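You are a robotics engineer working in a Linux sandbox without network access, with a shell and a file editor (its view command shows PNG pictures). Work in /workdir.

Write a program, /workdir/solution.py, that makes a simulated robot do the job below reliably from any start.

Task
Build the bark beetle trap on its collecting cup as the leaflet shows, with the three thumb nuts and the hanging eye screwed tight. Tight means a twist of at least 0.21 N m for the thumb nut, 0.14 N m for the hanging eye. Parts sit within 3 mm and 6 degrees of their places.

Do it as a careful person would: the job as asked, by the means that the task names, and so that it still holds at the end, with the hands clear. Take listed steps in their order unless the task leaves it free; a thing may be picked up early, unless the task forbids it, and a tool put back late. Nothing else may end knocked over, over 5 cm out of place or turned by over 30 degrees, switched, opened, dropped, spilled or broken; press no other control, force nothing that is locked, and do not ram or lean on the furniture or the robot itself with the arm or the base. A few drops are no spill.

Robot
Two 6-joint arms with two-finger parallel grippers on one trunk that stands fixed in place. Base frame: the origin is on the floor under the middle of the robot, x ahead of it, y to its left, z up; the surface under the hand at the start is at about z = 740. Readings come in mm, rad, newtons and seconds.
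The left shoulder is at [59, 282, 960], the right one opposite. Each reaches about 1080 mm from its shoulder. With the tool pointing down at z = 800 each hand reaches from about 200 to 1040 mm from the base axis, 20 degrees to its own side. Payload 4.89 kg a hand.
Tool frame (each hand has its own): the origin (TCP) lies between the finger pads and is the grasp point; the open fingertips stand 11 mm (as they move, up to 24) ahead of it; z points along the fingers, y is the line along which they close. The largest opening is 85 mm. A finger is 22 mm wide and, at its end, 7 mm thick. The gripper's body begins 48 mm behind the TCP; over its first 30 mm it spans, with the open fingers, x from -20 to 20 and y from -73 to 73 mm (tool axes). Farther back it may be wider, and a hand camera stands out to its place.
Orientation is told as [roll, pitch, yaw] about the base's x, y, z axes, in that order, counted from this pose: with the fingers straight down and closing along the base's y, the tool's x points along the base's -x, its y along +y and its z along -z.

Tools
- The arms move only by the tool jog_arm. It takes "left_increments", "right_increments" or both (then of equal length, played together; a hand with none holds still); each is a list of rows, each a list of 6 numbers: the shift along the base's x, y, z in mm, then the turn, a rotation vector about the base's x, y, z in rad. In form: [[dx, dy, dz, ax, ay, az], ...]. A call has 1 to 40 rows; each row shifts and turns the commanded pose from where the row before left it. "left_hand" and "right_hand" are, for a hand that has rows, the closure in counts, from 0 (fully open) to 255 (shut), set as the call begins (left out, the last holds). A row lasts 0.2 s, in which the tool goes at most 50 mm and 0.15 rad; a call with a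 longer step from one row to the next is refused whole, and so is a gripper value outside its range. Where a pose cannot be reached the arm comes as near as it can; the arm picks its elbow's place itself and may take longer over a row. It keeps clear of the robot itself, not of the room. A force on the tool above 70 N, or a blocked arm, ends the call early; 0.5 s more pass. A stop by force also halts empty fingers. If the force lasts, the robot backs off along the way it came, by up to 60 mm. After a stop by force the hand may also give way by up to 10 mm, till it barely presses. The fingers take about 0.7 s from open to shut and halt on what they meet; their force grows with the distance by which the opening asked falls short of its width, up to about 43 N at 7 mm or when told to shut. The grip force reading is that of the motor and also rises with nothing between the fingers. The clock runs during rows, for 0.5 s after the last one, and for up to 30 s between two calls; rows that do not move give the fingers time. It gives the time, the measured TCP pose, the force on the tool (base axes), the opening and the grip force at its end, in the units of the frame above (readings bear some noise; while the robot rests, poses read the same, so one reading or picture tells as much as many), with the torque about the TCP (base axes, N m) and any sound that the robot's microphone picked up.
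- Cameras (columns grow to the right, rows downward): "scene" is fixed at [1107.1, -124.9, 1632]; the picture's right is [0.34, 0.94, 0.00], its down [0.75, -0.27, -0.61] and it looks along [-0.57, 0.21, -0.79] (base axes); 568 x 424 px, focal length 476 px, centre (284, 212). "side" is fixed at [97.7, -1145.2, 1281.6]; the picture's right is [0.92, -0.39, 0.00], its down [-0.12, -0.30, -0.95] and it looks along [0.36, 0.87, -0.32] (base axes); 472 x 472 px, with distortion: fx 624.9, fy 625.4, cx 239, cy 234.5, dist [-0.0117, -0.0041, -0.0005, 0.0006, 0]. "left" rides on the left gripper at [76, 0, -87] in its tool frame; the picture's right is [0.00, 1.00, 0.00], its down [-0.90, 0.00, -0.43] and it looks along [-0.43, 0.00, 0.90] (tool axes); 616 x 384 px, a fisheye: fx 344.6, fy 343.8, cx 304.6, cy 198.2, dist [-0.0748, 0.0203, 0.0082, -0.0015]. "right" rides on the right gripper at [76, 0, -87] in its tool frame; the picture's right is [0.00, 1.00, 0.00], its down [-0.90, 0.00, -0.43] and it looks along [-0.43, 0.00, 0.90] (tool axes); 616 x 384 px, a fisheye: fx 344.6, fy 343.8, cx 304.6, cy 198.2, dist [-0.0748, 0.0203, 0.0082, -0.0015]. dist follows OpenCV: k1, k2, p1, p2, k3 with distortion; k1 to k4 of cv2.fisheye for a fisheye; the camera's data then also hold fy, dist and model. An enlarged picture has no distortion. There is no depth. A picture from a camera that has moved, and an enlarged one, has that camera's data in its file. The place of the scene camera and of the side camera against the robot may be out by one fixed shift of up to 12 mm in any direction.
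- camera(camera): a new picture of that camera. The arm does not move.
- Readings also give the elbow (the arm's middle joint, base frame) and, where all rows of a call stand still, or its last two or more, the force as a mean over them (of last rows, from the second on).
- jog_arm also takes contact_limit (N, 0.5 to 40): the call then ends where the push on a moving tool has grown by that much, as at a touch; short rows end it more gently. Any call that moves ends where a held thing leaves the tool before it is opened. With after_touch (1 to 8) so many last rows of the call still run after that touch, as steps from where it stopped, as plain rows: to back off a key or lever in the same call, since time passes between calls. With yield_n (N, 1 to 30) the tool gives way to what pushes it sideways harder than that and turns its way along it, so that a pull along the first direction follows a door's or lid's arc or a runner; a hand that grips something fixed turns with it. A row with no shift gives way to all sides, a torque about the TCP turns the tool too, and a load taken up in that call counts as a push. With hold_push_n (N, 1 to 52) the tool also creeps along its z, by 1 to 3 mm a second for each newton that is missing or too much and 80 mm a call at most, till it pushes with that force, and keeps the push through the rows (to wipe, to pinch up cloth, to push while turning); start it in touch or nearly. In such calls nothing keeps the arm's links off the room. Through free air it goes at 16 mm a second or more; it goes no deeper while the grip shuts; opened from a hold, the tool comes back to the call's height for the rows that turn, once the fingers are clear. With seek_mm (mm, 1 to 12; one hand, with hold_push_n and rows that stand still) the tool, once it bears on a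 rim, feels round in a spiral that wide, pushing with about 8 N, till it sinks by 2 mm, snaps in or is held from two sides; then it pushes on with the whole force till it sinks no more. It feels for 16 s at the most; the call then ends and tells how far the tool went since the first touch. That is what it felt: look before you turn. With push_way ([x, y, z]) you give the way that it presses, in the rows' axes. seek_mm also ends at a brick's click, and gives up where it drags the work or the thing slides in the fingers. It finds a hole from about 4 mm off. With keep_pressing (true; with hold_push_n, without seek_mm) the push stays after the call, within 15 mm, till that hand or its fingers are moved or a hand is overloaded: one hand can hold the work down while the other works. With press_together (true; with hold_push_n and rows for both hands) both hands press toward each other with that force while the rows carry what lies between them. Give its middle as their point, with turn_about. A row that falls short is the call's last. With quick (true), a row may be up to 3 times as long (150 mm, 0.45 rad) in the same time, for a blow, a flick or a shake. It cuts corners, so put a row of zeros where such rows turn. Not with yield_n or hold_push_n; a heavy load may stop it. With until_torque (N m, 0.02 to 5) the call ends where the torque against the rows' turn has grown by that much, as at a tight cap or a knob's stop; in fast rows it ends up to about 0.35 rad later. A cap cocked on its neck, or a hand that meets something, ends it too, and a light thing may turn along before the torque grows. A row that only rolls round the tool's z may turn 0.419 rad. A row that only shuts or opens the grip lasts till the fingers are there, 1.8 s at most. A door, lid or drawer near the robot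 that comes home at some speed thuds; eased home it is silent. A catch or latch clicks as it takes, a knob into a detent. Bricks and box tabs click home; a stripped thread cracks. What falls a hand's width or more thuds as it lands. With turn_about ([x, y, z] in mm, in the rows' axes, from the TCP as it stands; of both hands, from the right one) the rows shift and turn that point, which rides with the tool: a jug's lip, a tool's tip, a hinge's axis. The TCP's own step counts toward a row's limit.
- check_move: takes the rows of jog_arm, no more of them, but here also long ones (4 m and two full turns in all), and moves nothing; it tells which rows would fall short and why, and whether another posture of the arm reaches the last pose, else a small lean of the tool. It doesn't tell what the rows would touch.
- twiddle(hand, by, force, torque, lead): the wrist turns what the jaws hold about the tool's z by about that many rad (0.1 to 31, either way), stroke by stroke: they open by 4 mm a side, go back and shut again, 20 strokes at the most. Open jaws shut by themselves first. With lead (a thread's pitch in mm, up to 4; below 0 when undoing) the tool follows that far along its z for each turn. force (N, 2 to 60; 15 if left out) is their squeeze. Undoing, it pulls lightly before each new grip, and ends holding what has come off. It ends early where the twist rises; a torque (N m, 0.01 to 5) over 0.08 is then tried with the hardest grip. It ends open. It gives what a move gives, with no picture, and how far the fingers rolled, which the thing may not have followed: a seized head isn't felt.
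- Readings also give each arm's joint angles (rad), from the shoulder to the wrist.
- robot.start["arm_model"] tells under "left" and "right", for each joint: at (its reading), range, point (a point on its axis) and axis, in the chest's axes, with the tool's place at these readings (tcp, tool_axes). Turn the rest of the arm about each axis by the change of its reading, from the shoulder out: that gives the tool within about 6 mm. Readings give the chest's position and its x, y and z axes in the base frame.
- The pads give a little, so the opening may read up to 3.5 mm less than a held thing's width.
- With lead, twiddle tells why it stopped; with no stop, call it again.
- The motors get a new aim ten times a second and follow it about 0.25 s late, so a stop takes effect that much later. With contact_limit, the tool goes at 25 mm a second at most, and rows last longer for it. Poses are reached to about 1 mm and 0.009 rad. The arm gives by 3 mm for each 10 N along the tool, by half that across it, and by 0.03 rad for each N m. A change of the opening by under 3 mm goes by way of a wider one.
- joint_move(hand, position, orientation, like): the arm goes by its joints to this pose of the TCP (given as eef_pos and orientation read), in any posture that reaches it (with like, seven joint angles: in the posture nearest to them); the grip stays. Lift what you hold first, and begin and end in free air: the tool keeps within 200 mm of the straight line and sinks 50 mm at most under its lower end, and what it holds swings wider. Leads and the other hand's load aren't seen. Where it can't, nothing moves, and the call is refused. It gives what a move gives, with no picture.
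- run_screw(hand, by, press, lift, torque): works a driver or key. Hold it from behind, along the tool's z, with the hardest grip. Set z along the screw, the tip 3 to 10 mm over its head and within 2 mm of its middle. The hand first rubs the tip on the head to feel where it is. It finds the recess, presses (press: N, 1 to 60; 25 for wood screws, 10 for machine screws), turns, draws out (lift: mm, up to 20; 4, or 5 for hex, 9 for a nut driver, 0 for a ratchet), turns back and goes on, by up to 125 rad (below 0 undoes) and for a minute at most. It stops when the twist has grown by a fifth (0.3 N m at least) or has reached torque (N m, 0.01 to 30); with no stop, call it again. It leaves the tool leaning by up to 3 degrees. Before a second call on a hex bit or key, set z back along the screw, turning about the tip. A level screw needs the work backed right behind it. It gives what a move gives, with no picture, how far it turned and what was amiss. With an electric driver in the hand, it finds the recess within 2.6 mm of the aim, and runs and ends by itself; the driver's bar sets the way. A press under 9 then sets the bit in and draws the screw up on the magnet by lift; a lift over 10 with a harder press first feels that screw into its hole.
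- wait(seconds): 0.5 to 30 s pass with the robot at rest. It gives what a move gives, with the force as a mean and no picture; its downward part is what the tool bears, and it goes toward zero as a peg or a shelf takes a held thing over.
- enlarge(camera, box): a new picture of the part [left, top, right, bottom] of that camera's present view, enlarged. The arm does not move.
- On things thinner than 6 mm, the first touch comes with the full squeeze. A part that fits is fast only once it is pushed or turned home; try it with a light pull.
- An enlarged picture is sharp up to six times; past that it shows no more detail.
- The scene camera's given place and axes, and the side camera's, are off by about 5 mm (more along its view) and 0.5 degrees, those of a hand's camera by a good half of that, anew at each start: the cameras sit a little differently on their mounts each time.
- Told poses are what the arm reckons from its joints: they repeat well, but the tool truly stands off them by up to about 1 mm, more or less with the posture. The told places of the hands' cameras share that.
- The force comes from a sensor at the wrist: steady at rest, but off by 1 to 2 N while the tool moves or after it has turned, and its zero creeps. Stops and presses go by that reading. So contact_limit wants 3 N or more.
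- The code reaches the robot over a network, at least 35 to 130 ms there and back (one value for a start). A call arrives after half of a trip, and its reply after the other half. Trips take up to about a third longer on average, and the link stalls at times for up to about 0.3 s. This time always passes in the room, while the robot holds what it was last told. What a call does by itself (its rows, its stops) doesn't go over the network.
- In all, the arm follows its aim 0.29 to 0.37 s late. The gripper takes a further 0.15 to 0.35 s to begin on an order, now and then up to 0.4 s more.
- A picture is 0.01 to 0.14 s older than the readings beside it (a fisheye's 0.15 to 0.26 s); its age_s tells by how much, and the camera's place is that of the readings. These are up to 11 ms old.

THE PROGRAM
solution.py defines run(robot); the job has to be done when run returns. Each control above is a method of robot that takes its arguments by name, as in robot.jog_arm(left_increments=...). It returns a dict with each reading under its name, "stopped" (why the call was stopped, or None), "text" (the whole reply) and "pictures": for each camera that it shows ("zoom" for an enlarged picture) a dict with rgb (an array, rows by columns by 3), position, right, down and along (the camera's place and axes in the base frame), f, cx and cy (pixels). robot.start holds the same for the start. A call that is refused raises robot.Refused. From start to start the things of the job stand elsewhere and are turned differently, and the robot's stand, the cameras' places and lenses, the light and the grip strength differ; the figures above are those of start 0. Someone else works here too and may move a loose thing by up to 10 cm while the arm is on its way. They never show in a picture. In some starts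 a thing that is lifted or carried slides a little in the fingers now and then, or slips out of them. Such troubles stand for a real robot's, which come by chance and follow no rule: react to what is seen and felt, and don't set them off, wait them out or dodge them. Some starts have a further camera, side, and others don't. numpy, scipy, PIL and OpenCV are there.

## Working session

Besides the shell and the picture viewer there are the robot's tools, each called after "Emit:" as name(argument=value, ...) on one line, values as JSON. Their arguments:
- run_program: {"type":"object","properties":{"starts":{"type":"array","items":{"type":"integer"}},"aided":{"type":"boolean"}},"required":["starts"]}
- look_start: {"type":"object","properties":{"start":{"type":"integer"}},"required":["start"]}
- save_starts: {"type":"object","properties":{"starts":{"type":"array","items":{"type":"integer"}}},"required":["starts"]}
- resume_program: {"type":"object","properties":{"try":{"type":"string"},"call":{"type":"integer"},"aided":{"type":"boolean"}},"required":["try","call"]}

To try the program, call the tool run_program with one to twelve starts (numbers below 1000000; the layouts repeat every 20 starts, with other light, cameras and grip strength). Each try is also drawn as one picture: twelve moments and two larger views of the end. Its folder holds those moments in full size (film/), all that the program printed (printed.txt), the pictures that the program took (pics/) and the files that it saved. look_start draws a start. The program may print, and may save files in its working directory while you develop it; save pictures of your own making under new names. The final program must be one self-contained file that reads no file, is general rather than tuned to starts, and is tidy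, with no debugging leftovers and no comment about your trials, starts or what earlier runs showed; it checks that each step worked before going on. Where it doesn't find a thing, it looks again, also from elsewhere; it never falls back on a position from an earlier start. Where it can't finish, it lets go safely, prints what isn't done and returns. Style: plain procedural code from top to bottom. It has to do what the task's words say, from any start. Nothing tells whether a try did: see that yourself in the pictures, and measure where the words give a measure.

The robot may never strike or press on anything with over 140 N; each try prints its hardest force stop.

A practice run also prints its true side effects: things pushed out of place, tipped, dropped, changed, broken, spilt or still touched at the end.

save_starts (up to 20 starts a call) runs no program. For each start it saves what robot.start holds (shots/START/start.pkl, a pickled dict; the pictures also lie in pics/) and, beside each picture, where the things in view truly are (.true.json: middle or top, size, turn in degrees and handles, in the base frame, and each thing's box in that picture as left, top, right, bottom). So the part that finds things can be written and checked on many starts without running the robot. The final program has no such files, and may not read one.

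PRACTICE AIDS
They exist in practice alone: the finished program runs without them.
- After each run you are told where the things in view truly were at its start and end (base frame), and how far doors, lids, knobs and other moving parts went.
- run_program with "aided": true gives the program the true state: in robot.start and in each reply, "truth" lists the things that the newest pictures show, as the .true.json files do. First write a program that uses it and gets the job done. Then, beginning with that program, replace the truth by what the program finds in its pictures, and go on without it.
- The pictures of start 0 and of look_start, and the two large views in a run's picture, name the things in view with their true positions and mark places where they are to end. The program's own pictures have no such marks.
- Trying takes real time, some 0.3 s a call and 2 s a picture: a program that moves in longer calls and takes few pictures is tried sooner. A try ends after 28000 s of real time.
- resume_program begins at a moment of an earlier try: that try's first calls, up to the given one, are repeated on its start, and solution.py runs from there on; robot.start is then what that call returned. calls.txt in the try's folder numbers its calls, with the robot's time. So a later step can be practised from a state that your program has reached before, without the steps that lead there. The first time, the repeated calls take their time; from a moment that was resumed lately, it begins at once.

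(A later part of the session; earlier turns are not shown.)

View /workdir/w/a.png

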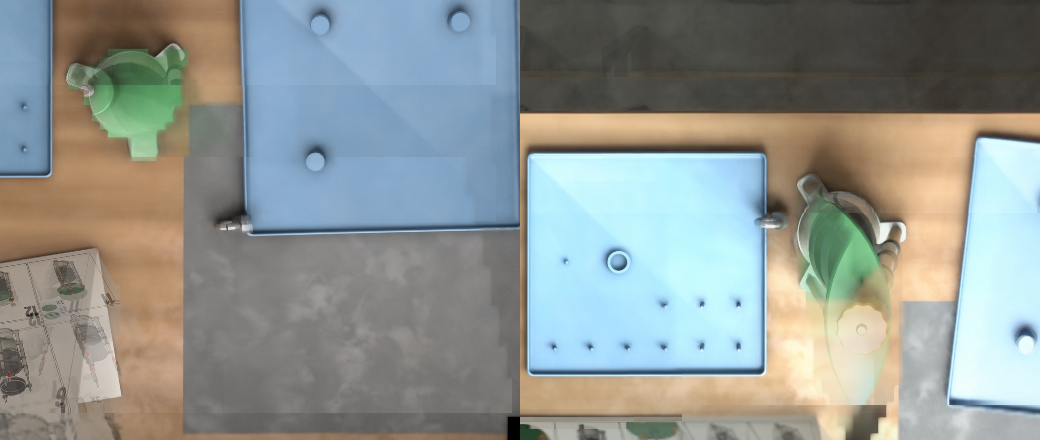

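```bash
cd /workdir && cat w/build.sh && bash w/build.sh && wc solution.py && cat src/a_base.py src/b_shapes.py src/c_vision.py
```

```text
#!/bin/bash
# build.sh [extra files]
cd /workdir; cat src/[a-y]_*.py "$@" > solution.py; python3 -m py_compile solution.py
 1985 12455 96266 solution.py
"""Builds the bark beetle trap on its collecting cup, in the order of the leaflet.

Lengths are in mm and angles in rad. A pose is a 4 x 4 matrix. A part's own frame has its origin
in the middle of its underside and its z along its axis.
"""
from itertools import product
from types import SimpleNamespace

import cv2
import numpy as np
from numpy.lib.stride_tricks import sliding_window_view
from scipy.optimize import least_squares
from scipy.spatial import KDTree
from scipy.spatial.transform import Rotation

HANDS = ("left", "right")
SIDE = {"left": 1.0, "right": -1.0}
OTHER = {"left": "right", "right": "left"}
UPRIGHT, LYING, UPTURNED = range(3)
TABLE = 740.0
TRAY_FLOOR = 4.0
PEG_TOP = 14.0
THIRD = 2 * np.pi / 3
ROD_CIRCLE = 70.0
ROD_XY = [(ROD_CIRCLE * np.cos(i * THIRD), ROD_CIRCLE * np.sin(i * THIRD)) for i in range(3)]
ROD_TOP = 256.0
SLEEVE_TOP = 90.0
LUG_BOTTOM = 52.0
PLATE = 4.0
STUD_TOP = 44.0
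BOSS_TOP = 34.0
HEIGHT = {"cup": 60.0, "sieve": 24.0, "funnel": 56.0, "short": 40.0, "long": 50.0, "holder": 22.0,
          "vial": 40.0, "roof": STUD_TOP, "nut": 16.0, "eye": 46.0}
RADIUS = {"cup": 84.0, "sieve": 44.0, "funnel": 81.0, "short": 8.0, "long": 8.0, "holder": 81.0,
          "vial": 10.0, "roof": 84.0, "nut": 14.0, "eye": 17.5}
NAME = {"cup": "collecting cup", "sieve": "drain sieve", "funnel": "funnel", "short": "short spacer",
        "long": "long spacer", "holder": "lure holder", "vial": "lure vial", "roof": "roof", "nut": "thumb nut",
        "eye": "hanging eye"}
# Of the threaded parts: how far they screw down, and the twist (N m) that counts as tight.
THREAD = {"nut": 6.0, "eye": 3.0}
TIGHT = {"nut": 0.21, "eye": 0.14}

job = SimpleNamespace()


class Setback(Exception):
    """Something did not go as it should; the step may be tried again."""


class GiveUp(Exception):
    """A step has failed too often."""


# ---------------------------------------------------------------- geometry

def pose(position=(0, 0, 0), turn=(0, 0, 0)):
    result = np.eye(4)
    result[:3, :3] = Rotation.from_rotvec(turn).as_matrix()
    result[:3, 3] = position
    return result


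def yawed(angle):
    return pose(turn=(0, 0, angle))


def up(height):
    return pose((0, 0, height))


def apply(frame, points):
    return np.asarray(points, float) @ frame[:3, :3].T + frame[:3, 3]


def inverse(frame):
    return np.linalg.inv(frame)


def unit(vectors):
    return vectors / (np.linalg.norm(vectors, axis=-1, keepdims=True) + 1e-12)


def step_between(first, second):
    """The shift and the turn, in base axes, that lead from one pose to another."""
    turn = Rotation.from_matrix(second[:3, :3] @ first[:3, :3].T).as_rotvec()
    return np.r_[second[:3, 3] - first[:3, 3], turn]


def stepped(frame, step):
    result = pose(turn=step[3:]) @ frame
    result[:3, 3] = frame[:3, 3] + step[:3]
    return result


def apart(first, second):
    return float(np.linalg.norm(first[:2, 3] - second[:2, 3]))


def lean_of(frame):
    return float(np.arccos(np.clip(frame[2, 2], -1, 1)))


def levelled(frame):
    return pose(frame[:3, 3], (0, 0, np.arctan2(frame[1, 0], frame[0, 0])))


def at_height(frame, z):
    return up(z - frame[2, 3]) @ frame


def spins(frame, step, span=2 * np.pi):
    return [frame @ yawed(angle) for angle in np.arange(0, span - 0.01, step)]


def end_for_end(kind, frame):
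    return frame @ pose((0, 0, HEIGHT[kind]), (np.pi, 0, 0))


def stands(part):
    return lean_of(part.frame) < 0.1


def stance(frame):
    """UPRIGHT (more or less), LYING or UPTURNED."""
    return int(lean_of(frame) / 1.2)


def lies(part):
    return stance(part.frame) == LYING


def middle_of(part):
    return apply(part.frame, (0, 0, HEIGHT[part.kind] / 2))


# ---------------------------------------------------------------- the shapes of the parts

def shape(drums=(), bores=(), rings=(), bars=(), solids=(), hoop=None, lobed=()):
    """Drums and the bores through them are (x, y, r, bottom, top); solids are drums that only hide edges.
    Rings (x, y, r, z) and bars (two points) are further edges; a hoop (z, radius, tube radius) stands upright.
    Edges whose radius is among the lobed ones run in twelve waves."""
    return SimpleNamespace(drums=list(drums), bores=list(bores), rings=list(rings), bars=list(bars),
                           solids=list(drums) + list(solids), hoop=hoop, lobed=lobed)


def at_rods(*figures, places=ROD_XY):
    return [(x, y, *figures) for x, y in places]


def spokes(inner, outer, half_width, z):
    return [apply(yawed(i * THIRD), [(inner, y, z), (outer, y, z)])
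            for i in range(3) for y in (-half_width, half_width)]


def rods_shape(bare_from, places=ROD_XY, top=ROD_TOP):
    return shape(drums=at_rods(3.0, bare_from, top - 2.0, places=places), rings=at_rods(2.0, top, places=places))


def spacer_shape(length):
    return shape(drums=[(0, 0, 8.0, 0, length)], rings=[(0, 0, 4.4, 0), (0, 0, 4.4, length)])


SHAPES = {
    "cup": shape(drums=at_rods(7.5, 4.0, SLEEVE_TOP) + rods_shape(SLEEVE_TOP).drums, solids=[(0, 0, 51.0, 0, 60.0)],
                 rings=[(0, 0, 52.0, 60.0), (0, 0, 46.7, 60.0)] + rods_shape(SLEEVE_TOP).rings),
    "sieve": shape(drums=[(0, 0, 7.0, 4.0, 23.0), (0, 0, 42.9, -0.5, 4.0)]),
    "funnel": shape(drums=[(0, 0, 55.0, 39.0, 56.0)] + at_rods(10.5, LUG_BOTTOM, 56.0),
                    bores=[(0, 0, 53.2, 41.0, 56.0)] + at_rods(3.7, 53.2, 56.0),
                    solids=[(0, 0, 52.0, 37.0, 40.0), (0, 0, 34.0, 24.0, 37.0), (0, 0, 15.5, 0, 24.0)]),
    "holder": shape(drums=[(0, 0, 15.0, 0, 22.0)] + at_rods(10.5, 0, PLATE), bores=at_rods(3.7, 1.2, PLATE),
                    bars=spokes(18, 60, 6.0, PLATE), rings=[(0, 0, 11.85, 22.0)]),
    "roof": shape(drums=[(0, 0, 12.8, 15.5, BOSS_TOP - 0.3), (0, 0, 84.0, 1, PLATE), (0, 0, 3.0, BOSS_TOP, STUD_TOP - 1.5)],
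                  bores=at_rods(3.7, 1.0, 4.7), rings=[(0, 0, 2.0, STUD_TOP)]),
    "short": spacer_shape(40.0),
    "long": spacer_shape(50.0),
    "vial": shape(drums=[(0, 0, 10.0, 0, 39.5)], rings=[(0, 0, 10.0, 28.0)]),
    "nut": shape(drums=[(0, 0, 13.4, 4.0, 15.0), (0, 0, 10.0, 0, 4.0)], rings=[(0, 0, 3.1, 16.0), (0, 0, 3.4, 0)]),
    "eye": shape(drums=[(0, 0, 11.0, 0, 12.0)], hoop=(29.0, 13.5, 4.0)),
}
LOBED_NUT = shape(rings=[(0, 0, 3.2, 16.0), (0, 0, 12.6, 16.0), (0, 0, 13.45, 15.0), (0, 0, 13.45, 4.0)],
                  solids=[(0, 0, 12.8, 4.0, 15.0)], lobed=(12.6, 13.45))
FALLEN_NUT = shape(drums=[(0, 0, 13.7, 5.0, 15.0), (0, 0, 10.0, 0, 4.0)], solids=[(0, 0, 12.5, 4.0, 16.0)],
                   rings=[(0, 0, 3.2, 16.0), (0, 0, 12.6, 16.0), (0, 0, 13.0, 4.0), (0, 0, 3.4, 0)])
PEG = shape(drums=[(0, 0, 2.2, TRAY_FLOOR, PEG_TOP)])


def close_shape(kind, frame):
    """A part's shape as it shows from close above."""
    if kind == "nut":
        return LOBED_NUT if stance(frame) == UPRIGHT else FALLEN_NUT
    return SHAPES[kind]


def trap_shape():
    """The cup with all that has been fitted to it."""
    whole = shape()
    for kind, (dx, dy, dz) in [("cup", (0, 0, 0))] + [(part.kind, part.seat[:3, 3]) for part in job.fitted]:
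        whole.bars += [bar + (dx, dy, dz) for bar in SHAPES[kind].bars]
        for name in ("drums", "bores", "rings", "solids"):
            getattr(whole, name).extend((x + dx, y + dy, radius, *(z + dz for z in levels))
                                        for x, y, radius, *levels in getattr(SHAPES[kind], name))
    return whole


def covers():
    """The fitted parts that overhang the cup, from the lowest up."""
    return [part for part in job.fitted if part.kind in ("funnel", "roof")]


def hidden_by(form, points, eye):
    """Which points the form's solids hide from the eye; all in the form's frame."""
    hidden = np.zeros(len(points), bool)
    rays = eye - points + 1e-9
    for x, y, radius, bottom, top in form.solids:
        start = points[:, :2] - (x, y)
        a = (rays[:, :2] ** 2).sum(1)
        b = (start * rays[:, :2]).sum(1)
        root = np.sqrt(np.maximum(b * b - a * ((start ** 2).sum(1) - (radius - 0.05) ** 2), 0))
        caps = np.sort((np.array([[bottom + 0.05], [top - 0.05]]) - points[:, 2]) / rays[:, 2], axis=0)
        enters = np.maximum(np.maximum((-b - root) / a, caps[0]), 0)
        leaves = np.minimum(np.minimum((-b + root) / a, caps[1]), 1)
        blocked = enters < leaves
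        for bore in form.bores:
            if bottom <= bore[3] < top and np.hypot(bore[0] - x, bore[1] - y) + bore[2] < radius:
                ends = points[:, :2] + np.array([enters, leaves])[..., None] * rays[:, :2]
                blocked &= np.linalg.norm(ends - bore[:2], axis=2).max(0) > bore[2] + 0.01
        hidden |= blocked
    if form.hoop:
        offsets = hoop_line(form.hoop, 24)[0][None] - points[:, None]
        along = np.maximum((offsets * unit(rays)[:, None]).sum(2), 0)
        gaps = np.linalg.norm(offsets - along[..., None] * unit(rays)[:, None], axis=2)
        hidden |= gaps.min(1) < form.hoop[2] - 0.2
    return hidden


def hoop_line(hoop, count):
    angles = np.linspace(0, 2 * np.pi, count, endpoint=False)
    cos, sin = np.cos(angles), np.sin(angles)
    radii = hoop[1] + 0.19 * np.cos(12 * angles)  # It has twelve corners.
    return np.c_[radii * cos, 0 * cos, hoop[0] + radii * sin], np.c_[-sin, 0 * cos, cos]


def outline(form, eye, spacing):
    """Points on the edges that the eye sees, with their directions; all in the form's frame."""
    points, directions = [], []
    rings = form.rings + [(x, y, radius, z) for x, y, radius, *ends in form.drums + form.bores for z in ends]
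    bars = list(form.bars)
    for x, y, radius, bottom, top in form.drums:
        distance = np.hypot(eye[0] - x, eye[1] - y)
        if distance > 1.5 * radius:
            for sign in (-1, 1):
                angle = np.arctan2(eye[1] - y, eye[0] - x) + sign * np.arccos(radius / distance)
                foot = (x + radius * np.cos(angle), y + radius * np.sin(angle))
                bars.append(np.array([(*foot, bottom), (*foot, top)]))
    for x, y, radius, z in rings:
        angles = np.linspace(0, 2 * np.pi, max(14, int(20 * np.sqrt(radius) / spacing)), endpoint=False)
        cos, sin = np.cos(angles), np.sin(angles)
        depth = 0.04 * (radius in form.lobed)
        radii, slope = radius * (1 + depth * np.cos(12 * angles)), -12 * depth * np.sin(12 * angles)
        points.append(np.c_[x + radii * cos, y + radii * sin, z + 0 * cos])
        directions.append(unit(np.c_[slope * cos - sin, slope * sin + cos, 0 * cos]))
    for start, end in bars:
        count = int(np.linalg.norm(np.cross(end - start, unit(eye - end))) / spacing) + 1
        points.append(start + np.outer((np.arange(count) + 0.5) / count, end - start))
        directions.append(np.tile(unit(end - start), (count, 1)))
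    if form.hoop:
        middles, tangents = hoop_line(form.hoop, int(2 * np.pi * form.hoop[1] / spacing))
        for sign in (-1, 1):
            points.append(middles + sign * form.hoop[2] * unit(np.cross(tangents, eye - middles)))
            directions.append(tangents)
    points, directions = np.vstack(points), np.vstack(directions)
    seen = ~hidden_by(form, points, eye)
    return points[seen], directions[seen]


# ---------------------------------------------------------------- measuring in pictures

def fingertip(opening):
    """How far the fingertips stand ahead of the TCP."""
    return np.sqrt(57.0 ** 2 - (opening / 2 - 5.0) ** 2) - 32.0


def make_view(picture, hand, tool, opening):
    return SimpleNamespace(lens=picture, rgb=picture["rgb"], hand=hand, tool=tool, opening=opening, fields={})


def camera_of(view):
    return view.tool @ job.mount[view.hand]


def pixels(lens, points):
    """Where points, given in the camera's frame, fall in its picture."""
    x, y, z = np.atleast_2d(points).T
    if lens.get("model") == "fisheye":
        radius = np.hypot(x, y) + 1e-9
        angle = np.arctan2(radius, z)
        scale = angle * np.polyval([*lens["dist"][::-1], 1.0], np.minimum(angle, 1.3) ** 2) / radius
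    else:
        scale = 1 / np.maximum(z, 1.0)
    return np.c_[lens["cx"] + lens["f"] * x * scale, lens["cy"] + lens.get("fy", lens["f"]) * y * scale] - 0.5


def project(view, points):
    return pixels(view.lens, apply(inverse(camera_of(view)), points))


def in_sight(view, points):
    """Which points lie inside the picture and are not behind a finger."""
    spots = project(view, points)
    seen = np.all((spots > 3) & (spots < np.array(view.rgb.shape[1::-1]) - 4), axis=1)
    to_tool = inverse(view.tool)
    start = apply(to_tool, points)
    rays = apply(to_tool, camera_of(view)[:3, 3]) - start + 1e-9
    half, tip = view.opening / 2, fingertip(view.opening)
    for sign in (-1, 1):
        for box in ([(-12, sign * (half + 0.3), tip - 38), (12, sign * (half + 13), tip + 1)],
                    [(-20, sign * half, -90), (20, sign * (half + 40), tip - 38)]):
            cuts = np.sort((np.array(box)[:, None] - start) / rays, axis=0)
            seen &= np.maximum(cuts[0].max(1), 0) > cuts[1].min(1)
    return seen


def edges_in_view(view, form, frame, spacing, screens=()):
    """The visible edge points (in the form's frame), their pixels and their normals in the picture."""
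    eye = camera_of(view)[:3, 3]
    points, directions = outline(form, apply(inverse(frame), eye), spacing)
    placed = apply(frame, points)
    seen = in_sight(view, placed)
    for other, other_frame in screens:
        seen &= ~hidden_by(other, apply(inverse(other_frame), placed), apply(inverse(other_frame), eye))
    spots = project(view, placed)
    along = unit(project(view, apply(frame, points + 0.1 * directions)) - spots)
    return points[seen], spots[seen], np.c_[-along[:, 1], along[:, 0]][seen]


def pixels_per_mm(view, point):
    camera = camera_of(view)
    spots = project(view, [point, point + camera[:3, 0], point + camera[:3, 1]])
    return float(np.linalg.norm(spots[1:] - spots[0], axis=1).mean())


def gradients(rgb, blur):
    smooth = cv2.GaussianBlur(rgb.astype(np.float32), (0, 0), blur)
    return cv2.Sobel(smooth, cv2.CV_32F, 1, 0) / 8, cv2.Sobel(smooth, cv2.CV_32F, 0, 1) / 8


def direction_field(rgb):
    """The edge normal at each pixel as cosine and sine of twice its angle; short where the edge is faint."""
    gx, gy = gradients(rgb, 0.7)
    xx, yy, xy = (gx * gx).sum(2), (gy * gy).sum(2), (gx * gy).sum(2)
    faint = 10 + 0.3 * cv2.blur(rgb.max(2).astype(np.float32), (5, 5))
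    return np.dstack([xx - yy, 2 * xy]) / (xx + yy + faint)[..., None]


def shrunk_field(view, shrink):
    if shrink not in view.fields:
        small = cv2.resize(view.rgb, None, fx=1 / shrink, fy=1 / shrink, interpolation=cv2.INTER_AREA)
        view.fields[shrink] = direction_field(small)
    return view.fields[shrink]


def doubled(normals):
    """Edge normals in the form of the direction field, weighted to give a mean."""
    return np.c_[normals[:, 0] ** 2 - normals[:, 1] ** 2, 2 * normals[:, 0] * normals[:, 1]] / len(normals)


def edge_response(field, offsets, normals):
    """At each pixel, how well the field agrees with edges at these offsets from it."""
    size = int(np.abs(offsets).max()) + 2
    kernel = np.zeros((2 * size + 1, 2 * size + 1, 2), np.float32)
    cols, rows = (np.rint(offsets).astype(int) + size).T
    np.add.at(kernel, (rows, cols), doubled(normals))
    return sum(cv2.filter2D(field[..., i], -1, kernel[..., i], borderType=cv2.BORDER_CONSTANT) for i in (0, 1))


def search(view, form, guesses, reach, grain=0.6):
    """Slides each guessed pose level by up to reach; gives the best score and its pose."""
    best = (0.0, guesses[0])
    for guess in guesses:
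        points, spots, normals = edges_in_view(view, form, guess, max(2.0, 2 * grain))
        if len(points) < 10:
            continue
        middle = apply(guess, points.mean(0))
        scale = pixels_per_mm(view, middle)
        shrink = max(1, int(round(grain * scale)))
        span = int(1.2 * reach * scale / shrink) + 1
        field = cv2.copyMakeBorder(shrunk_field(view, shrink), span, span + 1, span, span + 1, cv2.BORDER_CONSTANT)
        cols, rows = ((spots + 0.5) / shrink).astype(int).T
        patches = sliding_window_view(field, (2 * span + 1, 2 * span + 1, 2))[rows, cols, 0]
        response = (patches.reshape(len(points), -1, 2) @ np.float32(doubled(normals))[..., None]).sum((0, 2))
        slopes = (project(view, middle + np.eye(3)[:2]) - project(view, middle)) / shrink
        shifts = (np.indices(patches.shape[1:3])[::-1].reshape(2, -1).T - span) @ inverse(slopes)
        peak = np.argmax(response - 2 * (np.linalg.norm(shifts, axis=1) > reach))
        if response[peak] > best[0]:
            best = (float(response[peak]), pose((*shifts[peak], 0)) @ guess)
    return best


def match_edges(view, form, frame, span, screens=()):
    """For each edge point of the form, the nearest clear edge of the picture within span mm of it."""
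    points, spots, normals = edges_in_view(view, form, frame, 0.7, screens)
    if len(points) == 0:
        return SimpleNamespace(view=view, points=points, spots=spots, normals=normals, scale=1.0, expected=1)
    scale = pixels_per_mm(view, apply(frame, points.mean(0)))
    if "gradients" not in view.fields:
        view.fields["gradients"] = gradients(view.rgb, 1.0)
    width = max(2.5, span * scale)
    offsets = np.arange(-np.ceil(width) - 0.5, np.ceil(width) + 0.6, 0.5)
    samples = (spots[:, None] + offsets[:, None] * normals[:, None]).astype(np.float32)
    gx, gy = (cv2.remap(g, samples, None, cv2.INTER_CUBIC) for g in view.fields["gradients"])
    nx, ny = normals[:, 0, None, None], normals[:, 1, None, None]
    across = np.linalg.norm(gx * nx + gy * ny, axis=2)
    along = np.linalg.norm(gy * nx - gx * ny, axis=2)
    before, here, after = across[:, :-2], across[:, 1:-1], across[:, 2:]
    is_edge = (here >= before) & (here > after) & (here > 2.0) & (here > 1.5 * along[:, 1:-1])
    merit = is_edge * here / (here + 8.0) * np.exp(-(offsets[1:-1] / width) ** 2)
    pick = (np.arange(len(points)), merit.argmax(1))
    fine = 0.25 * (before - after)[pick] / np.minimum((before + after - 2 * here)[pick], -1e-6)
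    spots = spots + (offsets[1:-1][pick[1]] + fine)[:, None] * normals
    found = merit[pick] > 0
    return SimpleNamespace(view=view, points=points[found], spots=spots[found], normals=normals[found],
                           scale=scale, expected=len(points))


def misfit(match, frame):
    """The distances in mm between the form's edges and those matched to them."""
    return ((project(match.view, apply(frame, match.points)) - match.spots) * match.normals).sum(1) / match.scale


def weighed(matches, frame, span):
    """All misfits, scaled to count as a few dozen independent ones; those far out count little."""
    errors = np.concatenate([misfit(match, frame) for match in matches])
    return errors / np.hypot(span / 4, errors / 2) * 5 / np.sqrt(len(errors) + 25)


def agreement(matches, frame):
    """The share of the form's edges that the pictures show where they should be."""
    close = sum((np.abs(misfit(match, frame)) < max(0.3, 0.8 / match.scale)).sum() for match in matches)
    return close / max(30, sum(match.expected for match in matches))


def explore(view, form, frame, freedom, pivot, screens):
    """Tries many poses within the freedom on ever finer pictures; gives the best one in units of the freedom."""
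    points, spots, normals = edges_in_view(view, form, frame, 2.0, screens)
    if len(points) < 10:
        return np.zeros(6)
    scale = pixels_per_mm(view, apply(frame, points.mean(0)))
    local = apply(inverse(pivot) @ frame, points)

    def spots_at(trials):
        steps = trials * freedom
        placed = local @ Rotation.from_rotvec(-steps[:, 3:]).as_matrix() + steps[:, None, :3]
        return project(view, apply(pivot, placed.reshape(-1, 3))).reshape(len(trials), -1, 2)

    slopes = ((spots_at(0.1 * np.eye(6)) - spots) * normals).sum(2) / (0.1 * scale)
    random = np.random.default_rng(0)
    trials = 1.5 * random.normal(size=(1500, 6))
    for grain in (1.6, 1.2, 0.9, 0.7, 0.5, 0.4, 0.3):
        shrink = max(1, int(round(scale * grain)))
        cells = np.float32((spots_at(trials) + 0.5) / shrink - 0.5)
        scores = (cv2.remap(shrunk_field(view, shrink), cells, None, cv2.INTER_LINEAR) * doubled(normals)).sum((1, 2))
        best = trials[np.argsort(0.004 * (trials ** 2).sum(1) - scores)[:30]]
        spread = inverse(slopes @ slopes.T / len(points) / (0.35 * grain) ** 2 + 4 * np.eye(6))
        trials = np.vstack([best, np.repeat(best, 20, axis=0) + random.multivariate_normal(np.zeros(6), spread, 600)])
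    return best[0]


def fit(view, form, frame, freedom, screens=(), pivot=None, near=False):
    """Fits the form to the picture's edges; gives the pose and its agreement with them.
    Freedom is how far it is likely to have shifted along and turned about the pivot's axes."""
    pivot = pose(frame[:3, 3]) if pivot is None else pivot
    local = inverse(pivot) @ frame

    def moved(values):
        return pivot @ pose(*np.split(values * freedom, 2)) @ local

    values = np.zeros(6) if near else explore(view, form, frame, freedom, pivot, screens)
    for span in (0.8, 0.5, 0.35):
        matches = [match_edges(view, form, moved(values), span, screens)]
        values = least_squares(lambda v: np.r_[weighed(matches, moved(v), span), v], values, method="lm").x
    return moved(values), agreement(matches, moved(values))
```

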